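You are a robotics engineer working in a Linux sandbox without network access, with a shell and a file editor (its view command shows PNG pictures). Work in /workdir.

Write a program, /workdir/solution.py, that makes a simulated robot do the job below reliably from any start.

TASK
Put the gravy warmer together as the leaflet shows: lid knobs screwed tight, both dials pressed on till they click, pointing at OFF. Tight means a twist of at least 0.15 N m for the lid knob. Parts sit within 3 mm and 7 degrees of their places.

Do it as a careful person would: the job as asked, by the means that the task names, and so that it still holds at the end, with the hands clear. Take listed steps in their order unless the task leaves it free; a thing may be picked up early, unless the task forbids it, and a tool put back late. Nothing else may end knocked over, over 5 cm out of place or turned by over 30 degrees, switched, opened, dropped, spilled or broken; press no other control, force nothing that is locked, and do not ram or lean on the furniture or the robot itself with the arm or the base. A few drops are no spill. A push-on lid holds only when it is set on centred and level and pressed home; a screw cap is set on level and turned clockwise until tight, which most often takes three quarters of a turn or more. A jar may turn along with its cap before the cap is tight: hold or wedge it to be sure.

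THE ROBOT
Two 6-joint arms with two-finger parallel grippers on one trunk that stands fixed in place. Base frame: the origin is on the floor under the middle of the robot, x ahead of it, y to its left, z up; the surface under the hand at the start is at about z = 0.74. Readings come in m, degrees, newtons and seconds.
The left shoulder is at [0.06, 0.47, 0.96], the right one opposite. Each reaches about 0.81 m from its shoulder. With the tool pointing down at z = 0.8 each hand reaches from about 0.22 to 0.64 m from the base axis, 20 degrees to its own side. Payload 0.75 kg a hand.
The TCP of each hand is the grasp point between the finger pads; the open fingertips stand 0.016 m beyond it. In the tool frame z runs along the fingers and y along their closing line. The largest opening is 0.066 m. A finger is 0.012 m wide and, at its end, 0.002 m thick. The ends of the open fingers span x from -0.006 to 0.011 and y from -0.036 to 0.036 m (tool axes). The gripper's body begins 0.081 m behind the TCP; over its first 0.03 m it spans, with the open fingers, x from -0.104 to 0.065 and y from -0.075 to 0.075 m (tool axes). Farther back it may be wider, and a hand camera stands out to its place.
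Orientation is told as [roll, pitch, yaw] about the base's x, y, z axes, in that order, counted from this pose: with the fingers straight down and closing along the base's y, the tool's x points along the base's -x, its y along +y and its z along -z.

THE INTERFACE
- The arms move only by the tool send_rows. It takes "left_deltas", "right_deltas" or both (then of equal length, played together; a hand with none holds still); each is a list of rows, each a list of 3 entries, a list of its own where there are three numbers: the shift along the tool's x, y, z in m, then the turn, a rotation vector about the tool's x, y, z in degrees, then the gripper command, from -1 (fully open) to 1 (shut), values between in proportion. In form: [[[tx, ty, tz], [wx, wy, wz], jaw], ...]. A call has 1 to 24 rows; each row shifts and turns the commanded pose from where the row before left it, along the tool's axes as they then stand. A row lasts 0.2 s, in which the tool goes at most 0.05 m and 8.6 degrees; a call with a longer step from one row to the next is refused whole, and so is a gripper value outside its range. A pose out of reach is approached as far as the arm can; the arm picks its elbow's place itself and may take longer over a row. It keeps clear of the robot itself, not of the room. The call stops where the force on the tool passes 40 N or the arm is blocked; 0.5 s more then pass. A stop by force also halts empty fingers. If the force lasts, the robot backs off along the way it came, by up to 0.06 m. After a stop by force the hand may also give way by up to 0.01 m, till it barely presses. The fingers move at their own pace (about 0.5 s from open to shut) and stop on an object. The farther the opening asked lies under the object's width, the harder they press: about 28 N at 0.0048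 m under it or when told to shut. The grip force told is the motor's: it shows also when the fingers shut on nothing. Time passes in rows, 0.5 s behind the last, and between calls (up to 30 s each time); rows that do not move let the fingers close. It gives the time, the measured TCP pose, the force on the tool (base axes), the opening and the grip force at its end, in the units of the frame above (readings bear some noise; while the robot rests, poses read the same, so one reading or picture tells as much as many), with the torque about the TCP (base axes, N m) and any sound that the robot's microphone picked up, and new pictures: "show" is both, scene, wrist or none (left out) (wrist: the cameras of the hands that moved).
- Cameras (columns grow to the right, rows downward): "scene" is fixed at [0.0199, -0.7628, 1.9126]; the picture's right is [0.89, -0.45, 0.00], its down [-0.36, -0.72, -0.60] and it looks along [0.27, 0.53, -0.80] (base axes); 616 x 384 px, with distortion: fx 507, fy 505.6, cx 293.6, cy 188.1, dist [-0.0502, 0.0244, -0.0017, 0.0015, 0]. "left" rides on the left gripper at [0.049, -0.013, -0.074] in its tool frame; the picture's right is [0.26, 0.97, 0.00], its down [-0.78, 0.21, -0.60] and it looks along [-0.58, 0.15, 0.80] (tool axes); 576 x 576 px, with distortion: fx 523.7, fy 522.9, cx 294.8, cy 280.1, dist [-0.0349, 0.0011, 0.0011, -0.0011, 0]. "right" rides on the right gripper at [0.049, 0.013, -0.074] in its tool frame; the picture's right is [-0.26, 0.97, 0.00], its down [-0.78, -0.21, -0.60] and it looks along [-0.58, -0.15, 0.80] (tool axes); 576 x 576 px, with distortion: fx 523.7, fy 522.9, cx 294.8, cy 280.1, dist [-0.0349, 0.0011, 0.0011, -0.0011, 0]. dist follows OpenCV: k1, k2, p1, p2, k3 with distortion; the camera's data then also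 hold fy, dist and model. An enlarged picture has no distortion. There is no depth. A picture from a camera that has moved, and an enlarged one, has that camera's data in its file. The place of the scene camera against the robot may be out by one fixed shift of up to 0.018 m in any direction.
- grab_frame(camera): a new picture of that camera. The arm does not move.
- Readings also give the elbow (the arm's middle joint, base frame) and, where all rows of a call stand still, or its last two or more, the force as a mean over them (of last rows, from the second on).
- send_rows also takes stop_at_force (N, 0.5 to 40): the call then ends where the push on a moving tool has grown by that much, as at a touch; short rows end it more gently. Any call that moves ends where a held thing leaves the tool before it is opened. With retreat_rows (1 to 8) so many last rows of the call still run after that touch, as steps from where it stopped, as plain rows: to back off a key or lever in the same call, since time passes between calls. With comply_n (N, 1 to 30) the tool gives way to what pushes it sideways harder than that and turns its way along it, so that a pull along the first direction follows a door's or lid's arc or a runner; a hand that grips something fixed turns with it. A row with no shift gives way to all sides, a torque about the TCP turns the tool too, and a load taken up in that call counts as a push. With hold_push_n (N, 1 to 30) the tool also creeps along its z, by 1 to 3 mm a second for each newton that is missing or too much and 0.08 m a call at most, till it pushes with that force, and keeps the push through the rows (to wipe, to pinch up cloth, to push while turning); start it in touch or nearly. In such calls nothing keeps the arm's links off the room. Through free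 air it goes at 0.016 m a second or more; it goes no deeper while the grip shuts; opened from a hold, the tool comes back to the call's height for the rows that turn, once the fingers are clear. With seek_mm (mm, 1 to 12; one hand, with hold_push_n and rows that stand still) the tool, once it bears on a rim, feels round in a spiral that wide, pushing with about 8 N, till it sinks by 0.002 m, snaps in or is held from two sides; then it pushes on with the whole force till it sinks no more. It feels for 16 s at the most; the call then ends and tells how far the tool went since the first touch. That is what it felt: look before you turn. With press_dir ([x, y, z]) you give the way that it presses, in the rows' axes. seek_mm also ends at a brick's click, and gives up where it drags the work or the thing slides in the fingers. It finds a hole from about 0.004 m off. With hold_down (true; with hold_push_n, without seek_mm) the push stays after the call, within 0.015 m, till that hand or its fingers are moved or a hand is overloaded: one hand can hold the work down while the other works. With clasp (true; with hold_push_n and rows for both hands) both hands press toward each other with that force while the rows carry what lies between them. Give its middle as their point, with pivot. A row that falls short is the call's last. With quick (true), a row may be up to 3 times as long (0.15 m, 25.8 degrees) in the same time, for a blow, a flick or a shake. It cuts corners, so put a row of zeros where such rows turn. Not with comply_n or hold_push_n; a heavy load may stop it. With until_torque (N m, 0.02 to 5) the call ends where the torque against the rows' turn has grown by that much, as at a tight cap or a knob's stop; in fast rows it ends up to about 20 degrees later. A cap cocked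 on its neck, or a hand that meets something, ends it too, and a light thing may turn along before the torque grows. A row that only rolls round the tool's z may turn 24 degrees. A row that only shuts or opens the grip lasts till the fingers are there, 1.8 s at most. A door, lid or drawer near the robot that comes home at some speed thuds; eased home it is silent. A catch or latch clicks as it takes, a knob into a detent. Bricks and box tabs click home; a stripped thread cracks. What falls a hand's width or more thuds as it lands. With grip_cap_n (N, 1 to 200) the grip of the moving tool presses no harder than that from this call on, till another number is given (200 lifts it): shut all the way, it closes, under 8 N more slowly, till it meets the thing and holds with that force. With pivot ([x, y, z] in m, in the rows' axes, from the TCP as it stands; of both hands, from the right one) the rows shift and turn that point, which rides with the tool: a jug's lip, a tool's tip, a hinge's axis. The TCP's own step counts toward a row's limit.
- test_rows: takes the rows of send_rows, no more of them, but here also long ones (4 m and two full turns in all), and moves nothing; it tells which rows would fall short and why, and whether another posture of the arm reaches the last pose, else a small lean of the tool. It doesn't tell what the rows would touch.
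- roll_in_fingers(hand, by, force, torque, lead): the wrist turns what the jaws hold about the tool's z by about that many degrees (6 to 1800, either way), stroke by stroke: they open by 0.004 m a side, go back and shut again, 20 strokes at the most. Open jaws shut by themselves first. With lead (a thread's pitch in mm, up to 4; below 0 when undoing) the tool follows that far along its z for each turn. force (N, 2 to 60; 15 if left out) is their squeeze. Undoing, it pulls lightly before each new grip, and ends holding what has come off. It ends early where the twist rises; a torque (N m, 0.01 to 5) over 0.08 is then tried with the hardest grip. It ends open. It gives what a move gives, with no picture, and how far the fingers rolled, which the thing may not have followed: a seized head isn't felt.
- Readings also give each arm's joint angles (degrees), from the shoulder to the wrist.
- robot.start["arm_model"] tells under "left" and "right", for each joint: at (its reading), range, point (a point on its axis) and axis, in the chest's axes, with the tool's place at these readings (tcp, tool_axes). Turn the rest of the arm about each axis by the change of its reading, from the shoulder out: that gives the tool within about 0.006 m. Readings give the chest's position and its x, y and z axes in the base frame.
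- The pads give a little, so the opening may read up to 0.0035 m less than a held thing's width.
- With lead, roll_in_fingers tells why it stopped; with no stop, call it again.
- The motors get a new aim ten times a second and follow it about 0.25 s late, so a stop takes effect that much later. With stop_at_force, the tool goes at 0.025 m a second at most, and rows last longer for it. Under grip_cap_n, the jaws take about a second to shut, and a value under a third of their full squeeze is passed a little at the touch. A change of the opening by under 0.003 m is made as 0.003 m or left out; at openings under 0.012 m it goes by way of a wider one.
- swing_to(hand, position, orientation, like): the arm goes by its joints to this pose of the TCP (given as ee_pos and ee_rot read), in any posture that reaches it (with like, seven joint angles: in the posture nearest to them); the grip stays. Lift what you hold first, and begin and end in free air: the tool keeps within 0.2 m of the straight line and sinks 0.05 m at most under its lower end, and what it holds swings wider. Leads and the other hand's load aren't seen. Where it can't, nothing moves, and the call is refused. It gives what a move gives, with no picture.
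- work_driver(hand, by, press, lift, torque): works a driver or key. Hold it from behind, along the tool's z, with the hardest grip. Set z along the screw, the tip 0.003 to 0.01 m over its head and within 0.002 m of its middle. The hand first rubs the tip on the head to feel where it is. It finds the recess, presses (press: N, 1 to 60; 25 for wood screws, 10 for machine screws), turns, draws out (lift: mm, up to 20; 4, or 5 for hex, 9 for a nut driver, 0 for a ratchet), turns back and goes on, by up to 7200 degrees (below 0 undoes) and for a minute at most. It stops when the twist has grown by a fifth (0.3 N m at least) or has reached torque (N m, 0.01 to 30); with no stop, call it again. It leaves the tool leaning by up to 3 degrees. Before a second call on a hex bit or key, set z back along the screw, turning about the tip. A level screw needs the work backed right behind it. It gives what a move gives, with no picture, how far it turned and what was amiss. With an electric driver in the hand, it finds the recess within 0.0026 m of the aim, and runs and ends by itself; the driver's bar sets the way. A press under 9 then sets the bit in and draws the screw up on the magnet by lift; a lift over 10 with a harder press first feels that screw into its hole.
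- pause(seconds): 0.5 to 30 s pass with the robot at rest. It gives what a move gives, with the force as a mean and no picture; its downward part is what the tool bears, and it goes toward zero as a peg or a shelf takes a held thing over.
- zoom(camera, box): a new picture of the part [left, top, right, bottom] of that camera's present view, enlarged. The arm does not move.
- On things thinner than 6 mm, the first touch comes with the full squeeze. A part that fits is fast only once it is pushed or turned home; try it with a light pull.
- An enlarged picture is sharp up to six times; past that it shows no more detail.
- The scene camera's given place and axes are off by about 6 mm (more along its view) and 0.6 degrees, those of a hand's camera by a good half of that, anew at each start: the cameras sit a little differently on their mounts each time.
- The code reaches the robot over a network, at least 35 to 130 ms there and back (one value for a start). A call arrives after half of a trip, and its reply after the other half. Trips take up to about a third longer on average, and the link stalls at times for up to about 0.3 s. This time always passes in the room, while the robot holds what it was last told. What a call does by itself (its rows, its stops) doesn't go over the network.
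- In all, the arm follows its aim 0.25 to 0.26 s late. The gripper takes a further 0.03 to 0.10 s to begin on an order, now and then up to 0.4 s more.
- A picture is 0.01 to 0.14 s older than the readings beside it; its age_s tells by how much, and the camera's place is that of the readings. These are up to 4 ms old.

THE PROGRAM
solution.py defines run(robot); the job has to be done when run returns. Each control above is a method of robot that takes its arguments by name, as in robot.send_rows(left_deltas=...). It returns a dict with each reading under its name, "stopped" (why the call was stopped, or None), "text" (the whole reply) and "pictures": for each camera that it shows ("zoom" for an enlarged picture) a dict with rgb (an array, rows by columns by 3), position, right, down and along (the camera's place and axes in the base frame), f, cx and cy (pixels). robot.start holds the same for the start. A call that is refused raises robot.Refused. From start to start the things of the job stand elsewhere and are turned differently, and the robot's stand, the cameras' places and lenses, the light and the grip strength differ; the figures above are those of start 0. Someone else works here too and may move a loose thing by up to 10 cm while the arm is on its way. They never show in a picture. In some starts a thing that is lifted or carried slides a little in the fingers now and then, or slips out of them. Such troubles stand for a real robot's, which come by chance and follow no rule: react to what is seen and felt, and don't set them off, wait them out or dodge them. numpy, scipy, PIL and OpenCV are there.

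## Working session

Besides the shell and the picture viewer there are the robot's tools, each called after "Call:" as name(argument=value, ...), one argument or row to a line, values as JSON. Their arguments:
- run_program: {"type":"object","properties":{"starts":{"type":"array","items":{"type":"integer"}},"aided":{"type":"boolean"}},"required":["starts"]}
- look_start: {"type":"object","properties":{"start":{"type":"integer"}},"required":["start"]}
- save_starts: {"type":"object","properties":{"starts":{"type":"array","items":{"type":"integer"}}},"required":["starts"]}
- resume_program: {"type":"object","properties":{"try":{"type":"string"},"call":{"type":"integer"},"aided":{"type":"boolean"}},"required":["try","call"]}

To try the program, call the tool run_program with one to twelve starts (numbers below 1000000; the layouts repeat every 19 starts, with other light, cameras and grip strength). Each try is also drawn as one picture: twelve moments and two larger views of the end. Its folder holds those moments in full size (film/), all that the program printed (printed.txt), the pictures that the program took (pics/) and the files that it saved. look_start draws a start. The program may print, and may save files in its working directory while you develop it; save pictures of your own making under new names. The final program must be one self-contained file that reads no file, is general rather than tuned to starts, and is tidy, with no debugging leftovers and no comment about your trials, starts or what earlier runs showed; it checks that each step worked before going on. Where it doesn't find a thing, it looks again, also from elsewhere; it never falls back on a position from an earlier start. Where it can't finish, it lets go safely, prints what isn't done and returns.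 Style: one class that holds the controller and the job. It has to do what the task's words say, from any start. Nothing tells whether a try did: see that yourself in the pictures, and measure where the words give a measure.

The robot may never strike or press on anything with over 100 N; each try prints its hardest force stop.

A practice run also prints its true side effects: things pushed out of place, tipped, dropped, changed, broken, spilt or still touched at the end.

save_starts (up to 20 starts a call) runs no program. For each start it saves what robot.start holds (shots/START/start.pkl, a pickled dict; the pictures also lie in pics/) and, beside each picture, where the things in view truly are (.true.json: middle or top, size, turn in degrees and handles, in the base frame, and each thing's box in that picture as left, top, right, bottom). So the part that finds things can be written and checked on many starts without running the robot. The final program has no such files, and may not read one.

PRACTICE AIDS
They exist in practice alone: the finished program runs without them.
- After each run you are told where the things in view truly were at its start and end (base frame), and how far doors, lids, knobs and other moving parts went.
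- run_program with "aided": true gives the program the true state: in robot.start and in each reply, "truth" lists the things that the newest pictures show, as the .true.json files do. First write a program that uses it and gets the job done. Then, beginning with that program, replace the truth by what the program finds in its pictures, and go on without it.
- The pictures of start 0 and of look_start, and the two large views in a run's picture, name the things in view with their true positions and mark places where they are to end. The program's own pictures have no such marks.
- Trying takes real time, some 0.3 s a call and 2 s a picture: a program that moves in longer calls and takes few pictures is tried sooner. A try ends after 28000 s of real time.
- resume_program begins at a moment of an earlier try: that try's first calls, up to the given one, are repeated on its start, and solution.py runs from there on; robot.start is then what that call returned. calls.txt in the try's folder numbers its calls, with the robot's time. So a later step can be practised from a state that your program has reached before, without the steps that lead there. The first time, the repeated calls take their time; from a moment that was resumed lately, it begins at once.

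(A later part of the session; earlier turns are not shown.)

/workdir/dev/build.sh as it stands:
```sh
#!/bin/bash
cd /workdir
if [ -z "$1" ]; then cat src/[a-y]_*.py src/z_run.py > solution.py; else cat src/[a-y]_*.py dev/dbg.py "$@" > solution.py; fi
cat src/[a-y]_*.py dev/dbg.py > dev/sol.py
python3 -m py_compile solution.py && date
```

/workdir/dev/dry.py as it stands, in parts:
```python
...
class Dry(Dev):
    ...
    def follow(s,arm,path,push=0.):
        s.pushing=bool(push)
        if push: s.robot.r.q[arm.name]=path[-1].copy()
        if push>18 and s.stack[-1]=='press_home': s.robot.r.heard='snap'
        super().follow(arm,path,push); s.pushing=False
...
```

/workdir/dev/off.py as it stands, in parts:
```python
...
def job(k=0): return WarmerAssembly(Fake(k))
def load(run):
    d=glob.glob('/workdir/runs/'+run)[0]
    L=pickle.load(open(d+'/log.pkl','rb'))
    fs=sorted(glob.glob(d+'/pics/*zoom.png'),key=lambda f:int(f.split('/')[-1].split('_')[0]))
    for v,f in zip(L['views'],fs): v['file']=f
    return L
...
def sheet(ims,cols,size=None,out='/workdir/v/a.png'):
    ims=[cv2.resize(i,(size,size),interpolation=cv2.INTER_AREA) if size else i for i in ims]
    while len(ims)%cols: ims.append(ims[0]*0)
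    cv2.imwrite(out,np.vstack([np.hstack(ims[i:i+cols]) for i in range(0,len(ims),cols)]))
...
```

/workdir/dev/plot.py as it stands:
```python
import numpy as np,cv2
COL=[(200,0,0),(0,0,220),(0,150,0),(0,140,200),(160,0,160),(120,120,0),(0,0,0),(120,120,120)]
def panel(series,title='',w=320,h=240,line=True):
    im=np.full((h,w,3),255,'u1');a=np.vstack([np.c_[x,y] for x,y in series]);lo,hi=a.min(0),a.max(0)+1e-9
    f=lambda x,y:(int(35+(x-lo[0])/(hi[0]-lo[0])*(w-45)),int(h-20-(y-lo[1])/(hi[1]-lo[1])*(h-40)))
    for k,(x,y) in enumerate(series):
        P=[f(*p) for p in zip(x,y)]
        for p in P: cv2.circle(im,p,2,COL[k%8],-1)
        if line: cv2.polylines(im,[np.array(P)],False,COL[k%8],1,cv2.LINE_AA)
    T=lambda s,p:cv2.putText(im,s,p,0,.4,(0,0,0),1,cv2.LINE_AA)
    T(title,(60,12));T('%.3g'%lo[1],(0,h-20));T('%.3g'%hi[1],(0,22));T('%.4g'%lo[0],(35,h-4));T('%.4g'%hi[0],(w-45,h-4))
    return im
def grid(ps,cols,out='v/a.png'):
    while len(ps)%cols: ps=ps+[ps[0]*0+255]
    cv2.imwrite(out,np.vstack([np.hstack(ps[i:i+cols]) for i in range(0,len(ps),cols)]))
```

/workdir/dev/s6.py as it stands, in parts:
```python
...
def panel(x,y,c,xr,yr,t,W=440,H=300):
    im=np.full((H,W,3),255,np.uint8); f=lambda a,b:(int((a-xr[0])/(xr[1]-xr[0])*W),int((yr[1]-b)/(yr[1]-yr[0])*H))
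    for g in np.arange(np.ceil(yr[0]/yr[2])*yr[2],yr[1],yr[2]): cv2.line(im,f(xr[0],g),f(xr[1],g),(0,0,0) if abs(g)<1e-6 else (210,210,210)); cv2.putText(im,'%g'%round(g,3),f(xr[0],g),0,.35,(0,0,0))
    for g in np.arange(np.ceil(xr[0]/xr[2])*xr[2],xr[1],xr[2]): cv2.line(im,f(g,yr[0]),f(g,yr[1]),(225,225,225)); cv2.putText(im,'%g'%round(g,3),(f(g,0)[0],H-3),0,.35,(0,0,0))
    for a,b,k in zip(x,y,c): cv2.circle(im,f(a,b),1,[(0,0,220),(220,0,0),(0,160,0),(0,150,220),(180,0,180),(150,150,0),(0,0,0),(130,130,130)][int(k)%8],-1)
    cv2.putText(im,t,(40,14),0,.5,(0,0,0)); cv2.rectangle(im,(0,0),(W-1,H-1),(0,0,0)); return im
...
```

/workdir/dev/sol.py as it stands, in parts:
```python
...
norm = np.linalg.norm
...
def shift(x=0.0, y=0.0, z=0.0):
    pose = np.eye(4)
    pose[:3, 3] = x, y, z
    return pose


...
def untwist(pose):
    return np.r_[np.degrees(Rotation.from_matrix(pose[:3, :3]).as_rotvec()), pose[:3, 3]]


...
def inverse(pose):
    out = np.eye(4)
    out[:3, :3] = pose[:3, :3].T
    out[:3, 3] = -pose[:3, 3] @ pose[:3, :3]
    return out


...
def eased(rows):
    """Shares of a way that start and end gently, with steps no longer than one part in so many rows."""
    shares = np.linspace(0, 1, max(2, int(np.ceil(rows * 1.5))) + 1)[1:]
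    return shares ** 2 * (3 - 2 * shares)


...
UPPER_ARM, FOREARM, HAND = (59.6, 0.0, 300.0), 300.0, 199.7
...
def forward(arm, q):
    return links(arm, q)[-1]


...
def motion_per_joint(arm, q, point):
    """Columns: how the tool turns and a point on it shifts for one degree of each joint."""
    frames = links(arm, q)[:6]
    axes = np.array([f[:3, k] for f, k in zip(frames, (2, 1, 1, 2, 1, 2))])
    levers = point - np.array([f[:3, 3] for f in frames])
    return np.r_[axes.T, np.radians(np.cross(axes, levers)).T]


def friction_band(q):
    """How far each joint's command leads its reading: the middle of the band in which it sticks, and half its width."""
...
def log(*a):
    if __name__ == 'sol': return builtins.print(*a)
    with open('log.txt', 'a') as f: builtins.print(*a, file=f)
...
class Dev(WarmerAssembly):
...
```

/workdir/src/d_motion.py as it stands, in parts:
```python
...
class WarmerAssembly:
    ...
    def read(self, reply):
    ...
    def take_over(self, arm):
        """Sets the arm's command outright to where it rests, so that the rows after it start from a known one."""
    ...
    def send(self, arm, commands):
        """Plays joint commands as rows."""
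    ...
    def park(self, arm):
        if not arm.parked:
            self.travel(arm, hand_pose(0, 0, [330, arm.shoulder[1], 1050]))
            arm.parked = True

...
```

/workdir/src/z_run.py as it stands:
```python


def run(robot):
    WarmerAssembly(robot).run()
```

View /workdir/v/a.png

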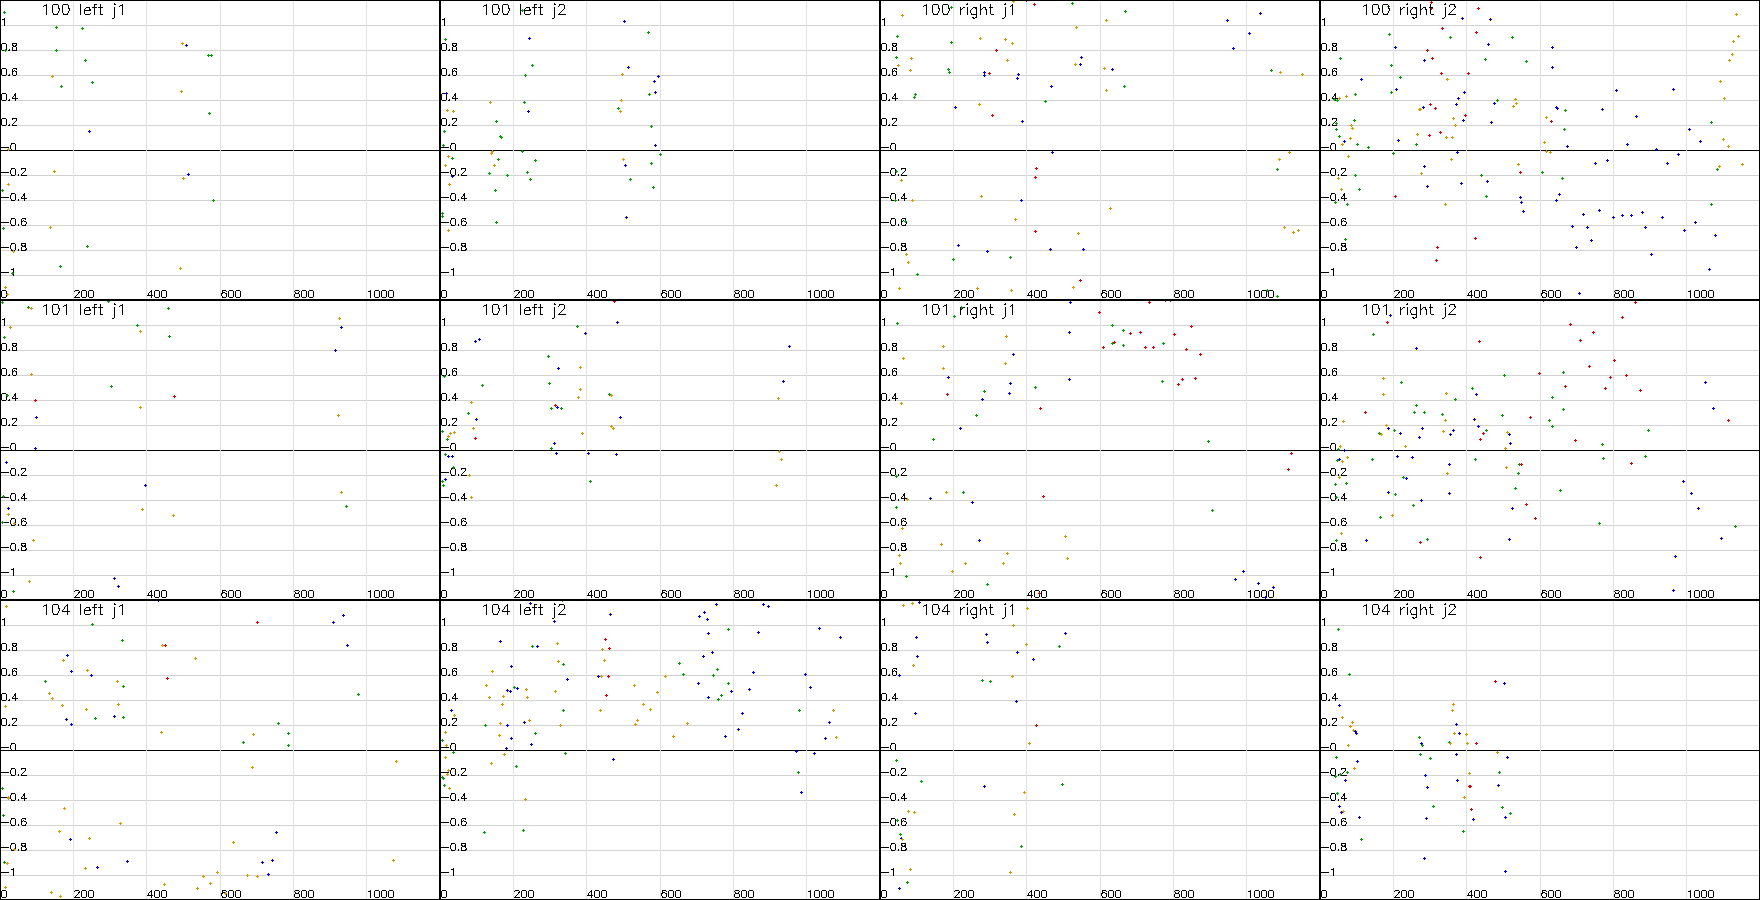

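```bash
cd /workdir/dev; cat > s7.py <<'E'
from s6 import *
ims=[]; A=[]
for i,r in enumerate(sorted(glob.glob('/workdir/runs/016_*/log.pkl'))):
    L=pickle.load(open(r,'rb'))
    for a in L['arms']:
        R=[]; E={e['n']:e for e in L['log']}; Q=lambda e:np.delete(e[a.name+'_joint angles'],2)*a.signs
        for v in L['views']:
            if v['arm']==a.name and E[v['n']-1]['call']=='send_rows' and not v['tag'].endswith(('place','screw_down','off')):
                e=E[v['n']-1]; k=v['n']-2
                while E[k]['call']=='zoom': k-=1
                dq=Q(e)-Q(E[k]); m,h=friction_band(v['q']); J=motion_per_joint(a,v['q'],forward(a,v['q'])[:3,3])
                tau=-np.r_[e[a.name+'_torque'],np.array(e[a.name+'_wrist_force'])*57.3e-3]@J
                if e[a.name+'_width']>.02: A.append(np.r_[dq,v['cmd']-v['q']-m-np.sign(dq)*h,h,tau,v['q'],v['n'],i])
R=np.array(A); m=(abs(R[:,1:3])>1.5).all(1)
for lo,hi in ((30,50),(50,65),(65,90),(90,150)):
    k=m&(R[:,26]>lo)&(R[:,26]<hi)
    ims.append(panel(R[k,7],R[k,8],((R[:,1]>0)+2*(R[:,2]>0))[k],(-1.2,1.2,.4),(-1.6,1.6,.4),'res j1 vs j2, elbow %d-%d'%(lo,hi)))
for jn in range(6):
    k=abs(R[:,jn])>.5; s=[3,6,6,1,1,.4][jn]
    ims.append(panel(R[k,31]+R[k,30]/1400,R[k,18+jn],R[k,jn]>0,(0,7,1),(-s,s,s/5),'tau %d'%jn))
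k=m&(R[:,26]<65)
ims.append(panel(R[k,30],R[k,8]-R[k,7],R[k,31],(0,1200,200),(-2.4,2.4,.4),'radial vs n'))
ims.append(panel(R[k,31]+R[k,30]/1400,R[k,8]*.5+R[k,7],((R[:,1]>0)+2*(R[:,2]>0))[k],(0,7,1),(-1.2,1.2,.4),'vertical vs run'))
sheet(ims,4)
E
python3 s7.py
```

```text
(no output)
```

View /workdir/v/a.png

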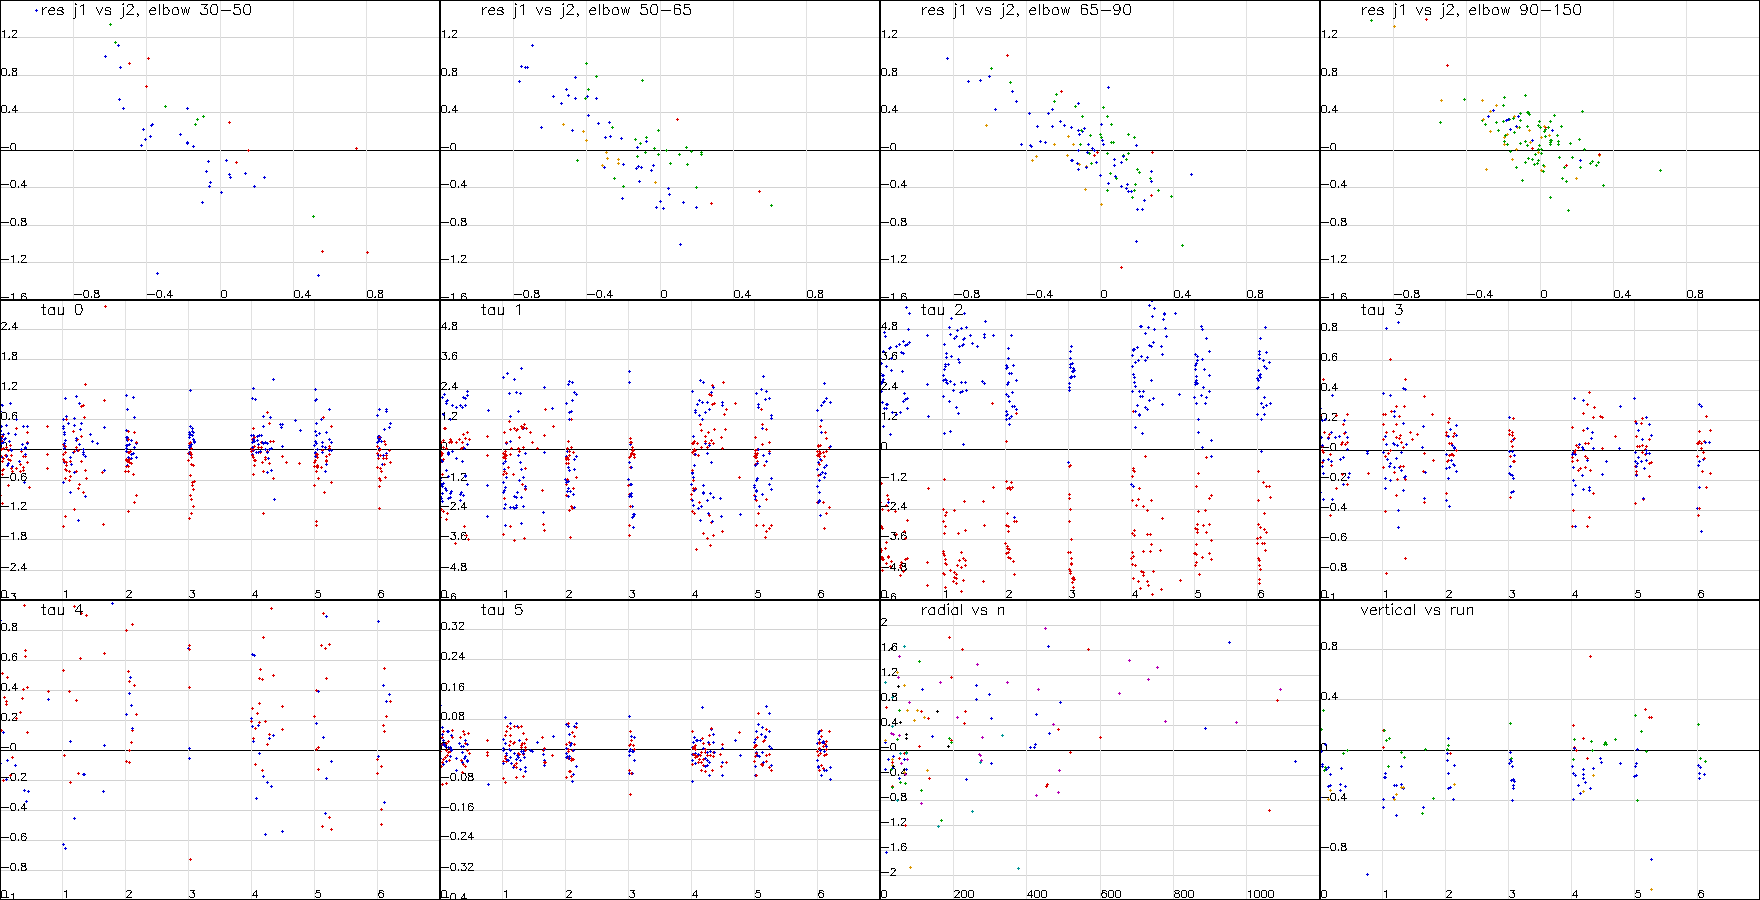

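```bash
cd /workdir/dev; cat > s7.py <<'E'
from s6 import *
ims=[]
for i,r in enumerate(('100','101','104')):
    L=load('016_start'+r)
    for a in L['arms']:
        A=[]; E={e['n']:e for e in L['log']}; Q=lambda e:np.delete(e[a.name+'_joint angles'],2)*a.signs
        for v in L['views']:
            if v['arm']==a.name and E[v['n']-1]['call']=='send_rows' and v['width']>20:
                e=E[v['n']-1]; k=v['n']-2
                while E[k]['call']=='zoom': k-=1
                dq=Q(e)-Q(E[k]); m,h=friction_band(v['q']); res=v['cmd']-v['q']-m-np.sign(dq)*h
                A.append((v['n'],res[2]*5.26*np.sin(np.radians(v['q'][2]-11)/2),dq[2],res[0]*np.radians(norm((forward(a,v['q'])@shift(z=-HAND))[:2,3]-a.shoulder[:2])),dq[0]))
        A=np.array(A)
        for c in (1,3):
            k=abs(A[:,c+1])>1.5
            ims.append(panel(A[k,0],A[k,c],A[k,c+1]>0,(0,1200,200),(-4,4,1),r+a.name+' rad tan'.split()[c//2]))
sheet(ims,4)
E
python3 s7.py
```

```text
(no output)
```

View /workdir/v/a.png

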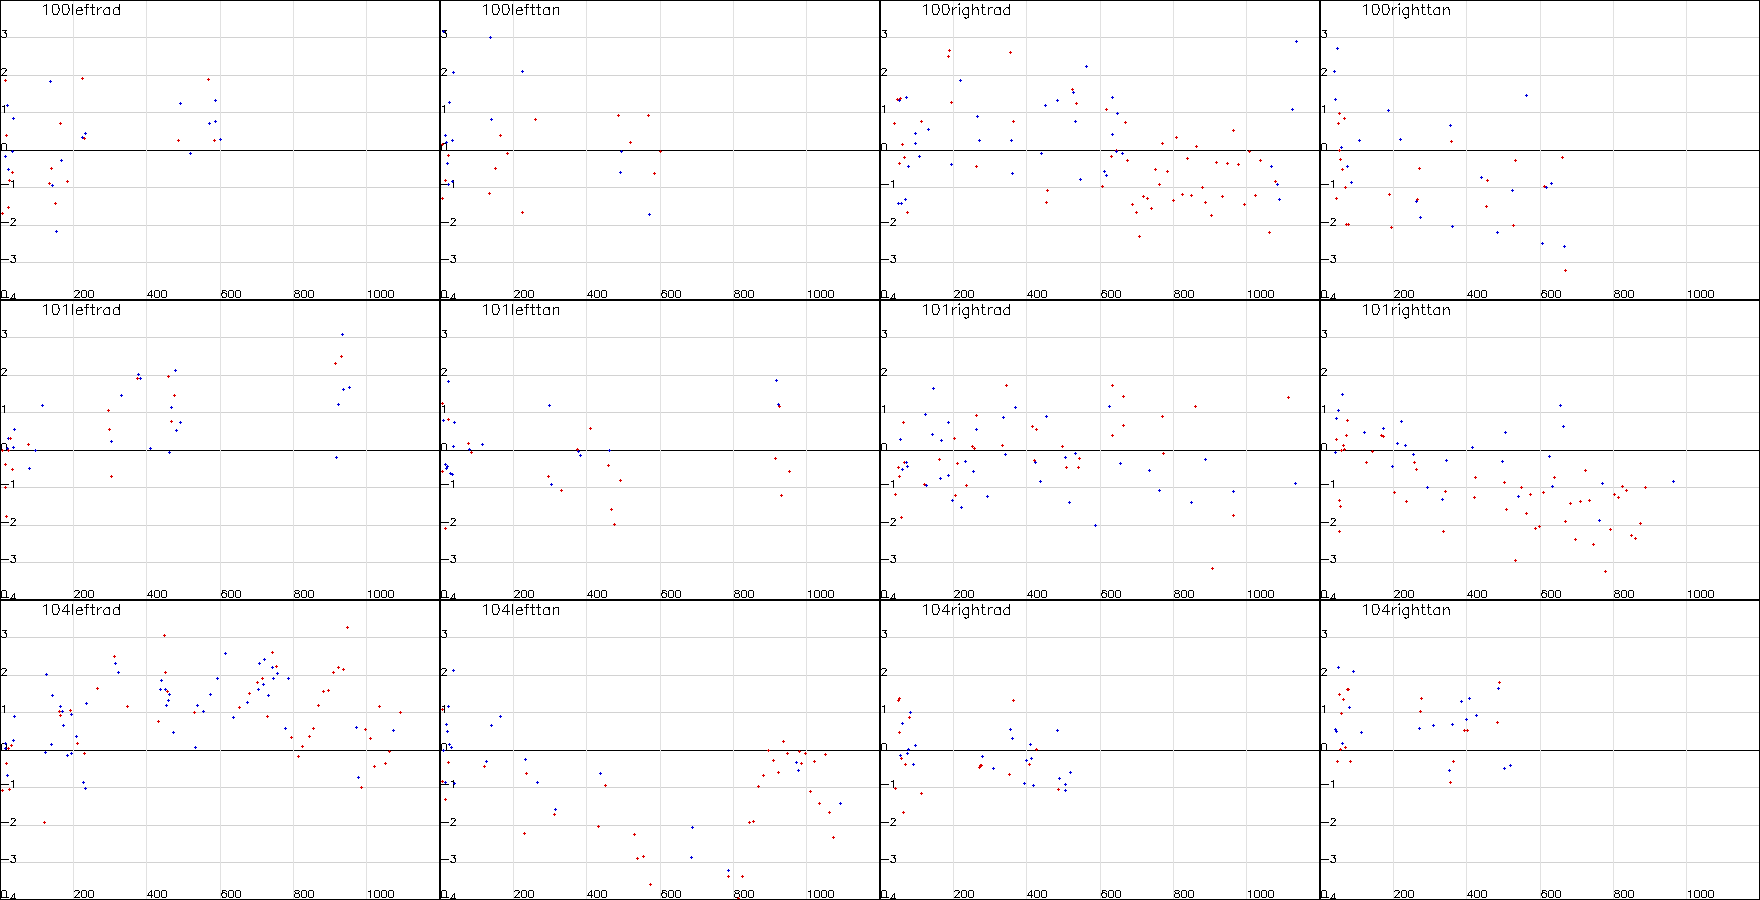

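```bash
cd /workdir/dev; cat > z1.py <<'E'
def run(robot):
    j = Dev(robot); L, R = j.arms; out = []
    for a in j.arms: j.take_over(a); a.parked = False; j.park(a)
    q0 = np.array([-15., 20, 75, -10, 55, 0]); d = np.array([1, 1, -1, 1, 1, 1.])
    for tag, n, step, rows, wait in (('A', 40, .4, 1, 0), ('B', 60, .08, 1, 0), ('C', 25, .6, 8, 0), ('D', 25, .6, 1, 3), ('E', 30, 0, 1, 0), ('F', 10, 1.6, 1, 0)):
        j.follow(L, L.q + eased(8)[:, None] * (q0 - 5 * d - L.q)); j.follow(L, L.q + eased(3)[:, None] * (q0 - L.q))
        for i in range(n):
            qs = [q0 + d * step * (i + s) for s in np.linspace(0, 1, rows + 1)[1:]]
            j.send(L, [q + friction_band(q)[0] + d * friction_band(q)[1] for q in qs]); q1 = L.q
            if wait: j.read(j.robot.pause(seconds=wait))
            out.append((tag, j.robot.t, qs[-1], q1, L.q, L.force, L.torque))
    pickle.dump(out, open('z.pkl', 'wb'))
E
./build.sh dev/z1.py
```

```text
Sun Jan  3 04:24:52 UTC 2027
```

Call:
run_program(
  starts=[100],
  aided=true,
)

```text
start 100: the program ran to its end; ended at 310 s after 231 calls; force stops 0; side effects: none; picture: runs/017_start100/film.png
truly, at the start (base frame, m): gravy warmer middle [0.495, 0.035, 0.786], turned -93.0 degrees; red crock middle [0.596, 0.3, 0.79], turned -89.0 degrees; crock lid middle [0.443, 0.297, 0.772], turned -89.0 degrees; knob collar middle [0.608, 0.398, 0.757], turned 27.0 degrees; cream crock middle [0.577, -0.217, 0.79], turned -91.0 degrees; crock lid middle [0.378, -0.257, 0.772], turned 25.0 degrees; knob collar middle [0.467, -0.162, 0.757], turned -96.0 degrees; lid knob middle [0.55, 0.411, 0.765], turned 45.0 degrees; heat dial middle [0.408, 0.419, 0.761], turned -41.0 degrees; lid knob middle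 [0.569, -0.433, 0.753], turned 12.0 degrees; heat dial middle [0.392, -0.373, 0.756], turned 60.0 degrees; right crock board middle [0.502, -0.254, 0.746], turned -91.0 degrees; left crock board middle [0.521, 0.337, 0.746], turned -89.0 degrees
truly, at the end (base frame, m): gravy warmer middle [0.495, 0.035, 0.786], turned -93.0 degrees; red crock middle [0.596, 0.3, 0.79], turned -89.0 degrees; crock lid middle [0.443, 0.297, 0.772], turned -89.0 degrees; knob collar middle [0.608, 0.398, 0.757], turned 27.0 degrees; cream crock middle [0.577, -0.217, 0.79], turned -91.0 degrees; crock lid middle [0.378, -0.257, 0.772], turned 25.0 degrees; lid knob middle [0.55, 0.411, 0.765], turned 45.0 degrees; heat dial middle [0.408, 0.419, 0.761], turned -41.0 degrees; lid knob middle [0.569, -0.433, 0.753], turned 12.0 degrees; heat dial middle [0.392, -0.373, 0.756], turned 60.0 degrees; left crock board middle [0.521, 0.337, 0.746], turned -89.0 degrees; blue napkin middle [0.546, -0.59, 0.759], its own corners [[0.582, -0.485, 0.741], [0.636, -0.597, 0.741], [0.457, -0.671, 0.742], [0.53, -0.6, 0.784]], 24% lying open; right crock board middle [0.502, -0.254, 0.746], turned -91.0 degrees
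```

```bash
cd /workdir/dev; cat > s7.py <<'E'
from plot import *
from off import *
import plot
a=job(0).arms[0]; O=pickle.load(open(sorted(glob.glob('/workdir/runs/*/z.pkl'))[-1],'rb')); ps=[[],[],[]]
for tag in sorted({o[0] for o in O}):
    X=[o for o in O if o[0]==tag]; t=np.array([o[1] for o in X])
    P=np.array([(forward(a,o[3])-forward(a,o[2]))[:3,3] for o in X]); W=np.array([untwist(forward(a,o[3])@inverse(forward(a,o[2])))[:3] for o in X]); J=np.array([o[3]-o[2] for o in X])
    for k,(Y,n) in enumerate(((P,'pos'),(W,'rot'),(J,'joints'))): ps[k].append(plot.panel([(t,y) for y in Y.T],tag+' '+n,310,280))
plot.grid(sum(ps,[]),len(ps[0]),'/workdir/v/a.png')
E
python3 s7.py
```

```text
(no output)
```

View /workdir/v/a.png

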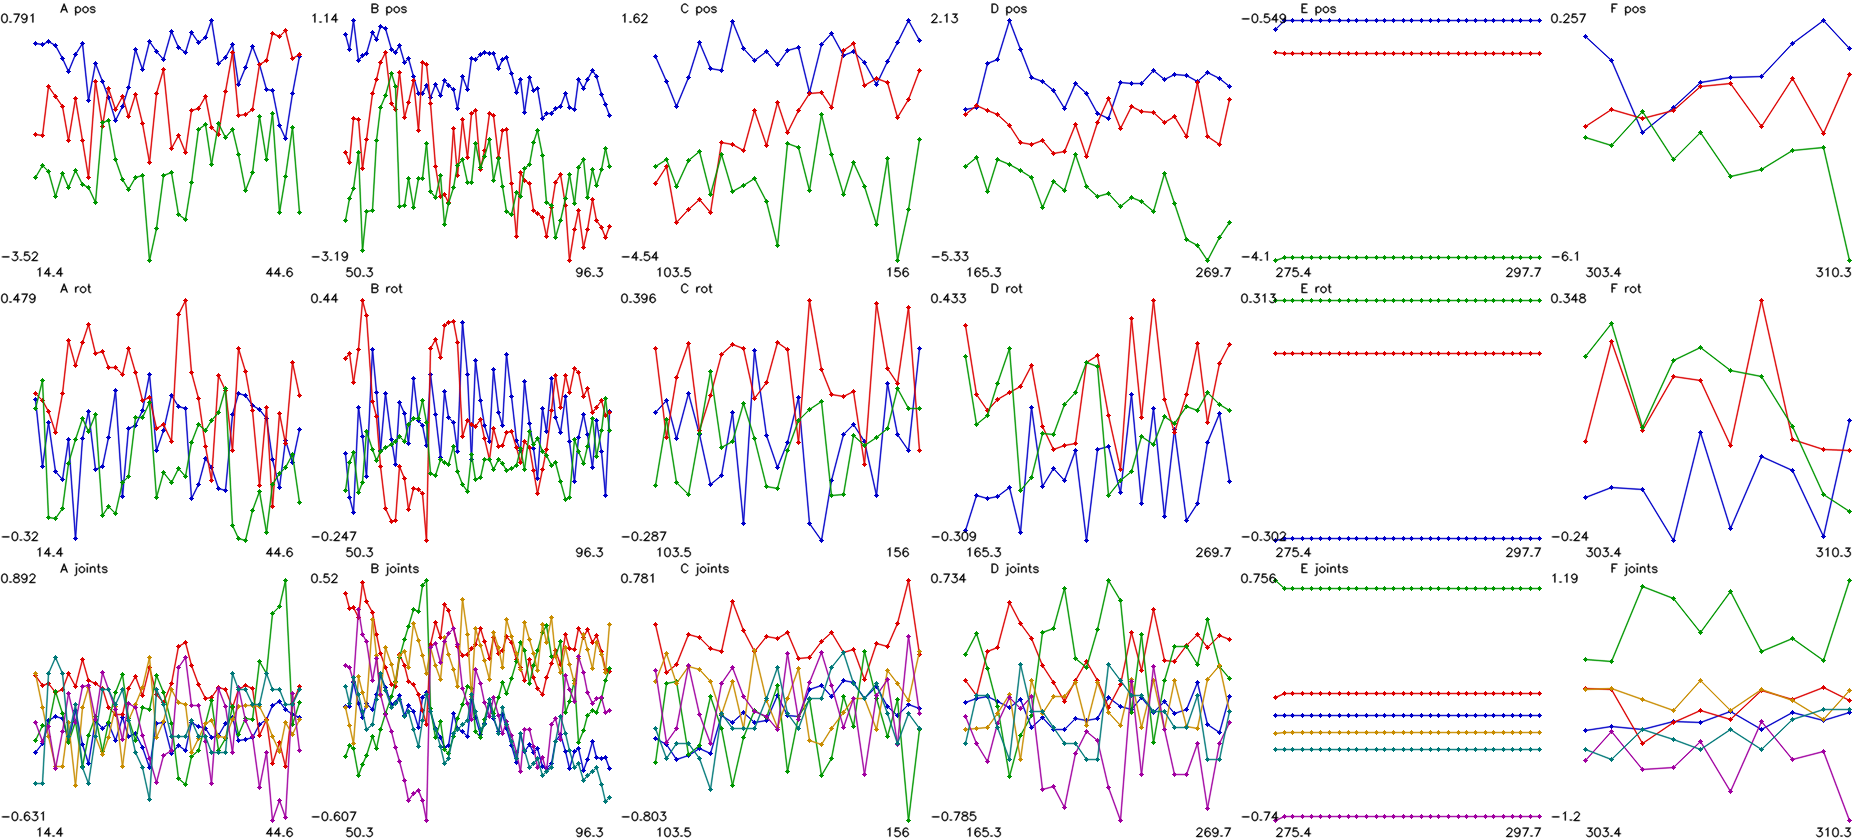

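```bash
cd /workdir && wc -l src/*.py dev/* 2>/dev/null | tail -60 && cat src/a_geometry.py
```

```text
    46 dev/a4.py
    18 dev/a5.py
    60 dev/a6.py
    19 dev/a7.py
    22 dev/a8.py
     8 dev/a9.py
     5 dev/build.sh
    99 dev/dbg.py
    90 dev/dry.py
     3 dev/dry.sh
    12 dev/ed.py
    27 dev/k1.py
    20 dev/lay.py
     4 dev/lg
     5 dev/main.py
    14 dev/mont.py
    30 dev/off.py
    11 dev/p1.py
    20 dev/p2.py
    33 dev/p3.py
    21 dev/p4.py
    22 dev/p5.py
    19 dev/p6.py
    11 dev/p7.py
    20 dev/p8.py
    15 dev/plot.py
  4211 dev/poses.pkl
     6 dev/q.py
    15 dev/s1.py
    22 dev/s2.py
    40 dev/s3.py
    10 dev/s4.py
    20 dev/s5.py
    25 dev/s6.py
     9 dev/s7.py
    19 dev/show.py
  1671 dev/sol.py
    23 dev/t1.py
    34 dev/t2.py
     6 dev/t3.py
    17 dev/t4.py
    44 dev/t5.py
    38 dev/t6.py
    14 dev/t7.py
    16 dev/t8.py
    28 dev/v_base.py
    22 dev/x1.py
    33 dev/x2.py
    20 dev/x3.py
    25 dev/x4.py
    77 dev/x_base.py
    31 dev/y1.py
    36 dev/y2.py
    47 dev/y3.py
    18 dev/y4.py
    19 dev/y5.py
    33 dev/y6.py
   156 dev/ycal.py
    12 dev/z1.py
  9115 total
"""Puts the gravy warmer together in the leaflet's order: dials, crocks, lids, collars, knobs.

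Lengths are millimetres, angles degrees, and a pose is a 4 x 4 matrix. Everything is found with the
hand cameras by fitting edge models; the warmer's top is the landmark that calibrates both arms.
"""
from itertools import product
from types import SimpleNamespace as Record

import cv2
import numpy as np
from scipy import ndimage
from scipy.spatial.transform import Rotation

# ---------------------------------------------------------------- geometry

UP = np.array([0.0, 0.0, 1.0])
norm = np.linalg.norm


def unit(v):
    return v / np.maximum(norm(v, axis=-1, keepdims=True), 1e-12)


def wrap(angle):
    return (angle + 180.0) % 360.0 - 180.0


def heading(v):
    return np.degrees(np.arctan2(v[1], v[0]))


def angle_between(a, b):
    return np.degrees(np.arccos(np.clip(unit(a) @ unit(b), -1, 1)))


def shift(x=0.0, y=0.0, z=0.0):
    pose = np.eye(4)
    pose[:3, 3] = x, y, z
    return pose


def turn(x=0.0, y=0.0, z=0.0):
    """The pose that turns by the rotation vector (x, y, z)."""
    pose = np.eye(4)
    pose[:3, :3] = cv2.Rodrigues(np.radians([float(x), float(y), float(z)]))[0]
    return pose


def twist(v):
    """The pose of a six-vector: rotation vector, then shift."""
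    return placed(turn(*v[:3]), v[3:])


def untwist(pose):
    return np.r_[np.degrees(Rotation.from_matrix(pose[:3, :3]).as_rotvec()), pose[:3, 3]]


def placed(pose, point):
    """The same orientation at another point."""
    pose = pose.copy()
    pose[:3, 3] = point
    return pose


def inverse(pose):
    out = np.eye(4)
    out[:3, :3] = pose[:3, :3].T
    out[:3, 3] = -pose[:3, 3] @ pose[:3, :3]
    return out


def apply(pose, points):
    return np.asarray(points) @ pose[:3, :3].T + pose[:3, 3]


def apply_each(poses, points):
    return points @ poses[:, :3, :3].transpose(0, 2, 1) + poses[:, None, :3, 3]


def tilt(pose):
    return angle_between(pose[:3, 2], UP)


def blend(a, b, share):
    """The pose part way along the straight line from a to b."""
    return a @ twist(untwist(inverse(a) @ b) * share)


def aligned(pose, axis):
    """The pose, tipped about its origin the shortest way until its z lies along the axis."""
    hinge = np.cross(pose[:3, 2], axis)
    hinge = unit(hinge) if norm(hinge) > 1e-9 else pose[:3, 0]
    return placed(turn(*hinge * angle_between(pose[:3, 2], axis)) @ pose, pose[:3, 3])


def eased(rows):
    """Shares of a way that start and end gently, with steps no longer than one part in so many rows."""
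    shares = np.linspace(0, 1, max(2, int(np.ceil(rows * 1.5))) + 1)[1:]
    return shares ** 2 * (3 - 2 * shares)


def jacobian(function, at, step=1e-2):
    base = function(at)
    return np.array([(function(at + d) - base) / step for d in np.eye(len(at)) * step]).T


# ---------------------------------------------------------------- arm and hand

UPPER_ARM, FOREARM, HAND = (59.6, 0.0, 300.0), 300.0, 199.7
JOINT_LOW = np.array([-120.0, -60.0, 22.0, -150.0, 14.0, -168.0])
JOINT_HIGH = np.array([120.0, 67.0, 150.0, 150.0, 120.0, 168.0])
JOINT_STIFFNESS = np.array([2.8, 4.3, 6.3, 1.0, 2.4, 1.0])      # N m per degree
OPENING = 66.0
FINGERTIPS = np.array([2.1, 0.0, 16.1])
FINGERS_DOWN = np.diag([-1.0, 1.0, -1.0, 1.0])

# One finger in the tool frame, y counted outward from its gripping face.
FINGER_OUTLINE = np.array([[14.6, 19.7, -23.2], [7.06, 1.7, 16.1], [7.06, 0, 16.1], [-2.9, 0, 16.1], [-30.5, 7.6, -60]])
FINGER_SOLIDS = (
    np.array([[7.06, 0, 16.1], [7.06, 1.7, 16.1], [-2.9, 0, 16.1], [-2.9, 1.7, 16.1], [17.9, 5.6, -40],
              [17.9, 27.4, -40], [-30.5, 7.6, -60], [-30.5, 30, -60], [18, 7.6, -60], [18, 30, -60]]),
    np.array([[x, y, z] for y in (6.0, 25.0) for x, z in ((18, -38), (26, -46), (29, -53), (28, -61), (12, -61))]))

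# The rest of the hand as boxes (x, y and z ranges): rail, camera, cable housing, motor.
HAND_BOXES = (((-18, 24), (-75, 75), (-100, -62)), ((40, 66), (-28, 28), (-98, -72)),
              ((-104, -18), (-25, 25), (-125, -81)), ((-32, 32), (-36, 36), (-230, -100)))


def links(arm, q):
    """The frames at the six joints and the tool's pose."""
    waist = shift(*arm.shoulder) @ turn(z=q[0])
    shoulder = waist @ turn(y=q[1])
    elbow = shoulder @ shift(*UPPER_ARM) @ turn(y=q[2])
    forearm = elbow @ shift(z=FOREARM) @ turn(z=q[3])
    wrist = forearm @ turn(y=q[4])
    flange = wrist @ turn(z=q[5])
    return waist, shoulder, elbow, forearm, wrist, flange, flange @ shift(z=HAND)


def forward(arm, q):
    return links(arm, q)[-1]


def joints_for(arm, poses):
    """The joint angles that give tool poses, elbow up and wrist bent down; beyond its reach the arm points there."""
    x, y, z = np.moveaxis(poses[..., :3, 3] - HAND * poses[..., :3, 2] - arm.shoulder, -1, 0)
    reach, upper = np.clip(np.sqrt(x * x + y * y + z * z), 100, 604), norm(UPPER_ARM)
    crank = np.arctan2(UPPER_ARM[0], UPPER_ARM[2])
    rise = np.arccos((reach ** 2 + upper ** 2 - FOREARM ** 2) / (2 * reach * upper))
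    bend = np.arccos((reach ** 2 - upper ** 2 - FOREARM ** 2) / (2 * upper * FOREARM))
    waist, shoulder, elbow = np.arctan2(y, x), np.arctan2(np.hypot(x, y), z) - rise - crank, bend + crank
    m = Rotation.from_euler('zy', -np.stack([waist, shoulder + elbow], -1)).as_matrix() @ poses[..., :3, :3]
    return np.degrees(np.stack([waist, shoulder, elbow, np.arctan2(m[..., 1, 2], m[..., 0, 2]),
                                np.arccos(np.clip(m[..., 2, 2], -1, 1)), np.arctan2(m[..., 2, 1], -m[..., 2, 0])], -1))


def rows_between(arm, start, end):
    """How many rows it takes at least to move all joints evenly from some angles to others."""
    poses = [forward(arm, q) for q in np.linspace(start, end, 6)]
    steps = np.array([untwist(inverse(a) @ b) for a, b in zip(poses, poses[1:])])
    return max(norm(steps[:, :3], axis=1).sum() / 7.5, norm(steps[:, 3:], axis=1).sum() / 42, abs(end - start).max() / 9)


def motion_per_joint(arm, q, point):
    """Columns: how the tool turns and a point on it shifts for one degree of each joint."""
    frames = links(arm, q)[:6]
    axes = np.array([f[:3, k] for f, k in zip(frames, (2, 1, 1, 2, 1, 2))])
    levers = point - np.array([f[:3, 3] for f in frames])
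    return np.r_[axes.T, np.radians(np.cross(axes, levers)).T]


def friction_band(q):
    """How far each joint's command leads its reading: the middle of the band in which it sticks, and half its width."""
    angles = np.radians([q[1] + 11.2, q[1] + q[2], q[3], q[4]])
    (upper, fore, roll, pitch), (_, fore_cos, roll_cos, pitch_cos) = np.sin(angles), np.cos(angles)
    load = 0.82 * upper + 0.5 * fore + 0.1 * (fore * pitch_cos + fore_cos * pitch * roll_cos)
    droop = fore_cos * pitch + fore * pitch_cos * roll_cos
    return (np.array([0.0, -0.35 - load, -0.33, 0.8 * fore * pitch * roll, -0.03 - 0.4 * droop, 0.0]),
            np.array([0.13, 0.25 + load, 0.5, 0.18, 0.2, 0.22]))


def hand_pose(azimuth, lean, point=(0, 0, 0)):
    """The tool with a level closing line, its fingers leaning from straight down toward the azimuth."""
    return shift(*point) @ turn(z=azimuth) @ turn(y=-lean) @ FINGERS_DOWN


def backed(tool):
    """The pose from which the hand closes in on a grasp, and to which it draws back."""
    return shift(z=18) @ tool @ shift(z=-38)


def finger_points(points, side, width):
    return (points + [0, width / 2, 0]) * [1, side, 1]


def hand_points(width):
    """Points spread over the hand at this opening."""
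    finger = np.array([[x, y, 16.1 - up] for up in (0, 6, 14, 26, 40, 56, 76)
                       for x in (-2.9 - 0.36 * up, 7.1 + 0.2 * up) for y in (0.1 * up, min(30, 1.7 + 0.46 * up))])
    boxes = [list(product(*[np.linspace(low, high, (high - low) // 28 + 2) for low, high in box])) for box in HAND_BOXES]
    return np.vstack([finger_points(finger, side, width) for side in (1, -1)] + boxes)


def strain(q):
    """The cost of postures near the joints' limits; infinite beyond them."""
    room = np.minimum(q - JOINT_LOW, JOINT_HIGH - q) / [15, 12, 30, 50, 20, 20]
    return np.where(room.min(-1) > 0.1, 3 * (np.maximum(0, 1 - room) ** 2).sum(-1) + (q[..., 5] / 200) ** 2, np.inf)
```

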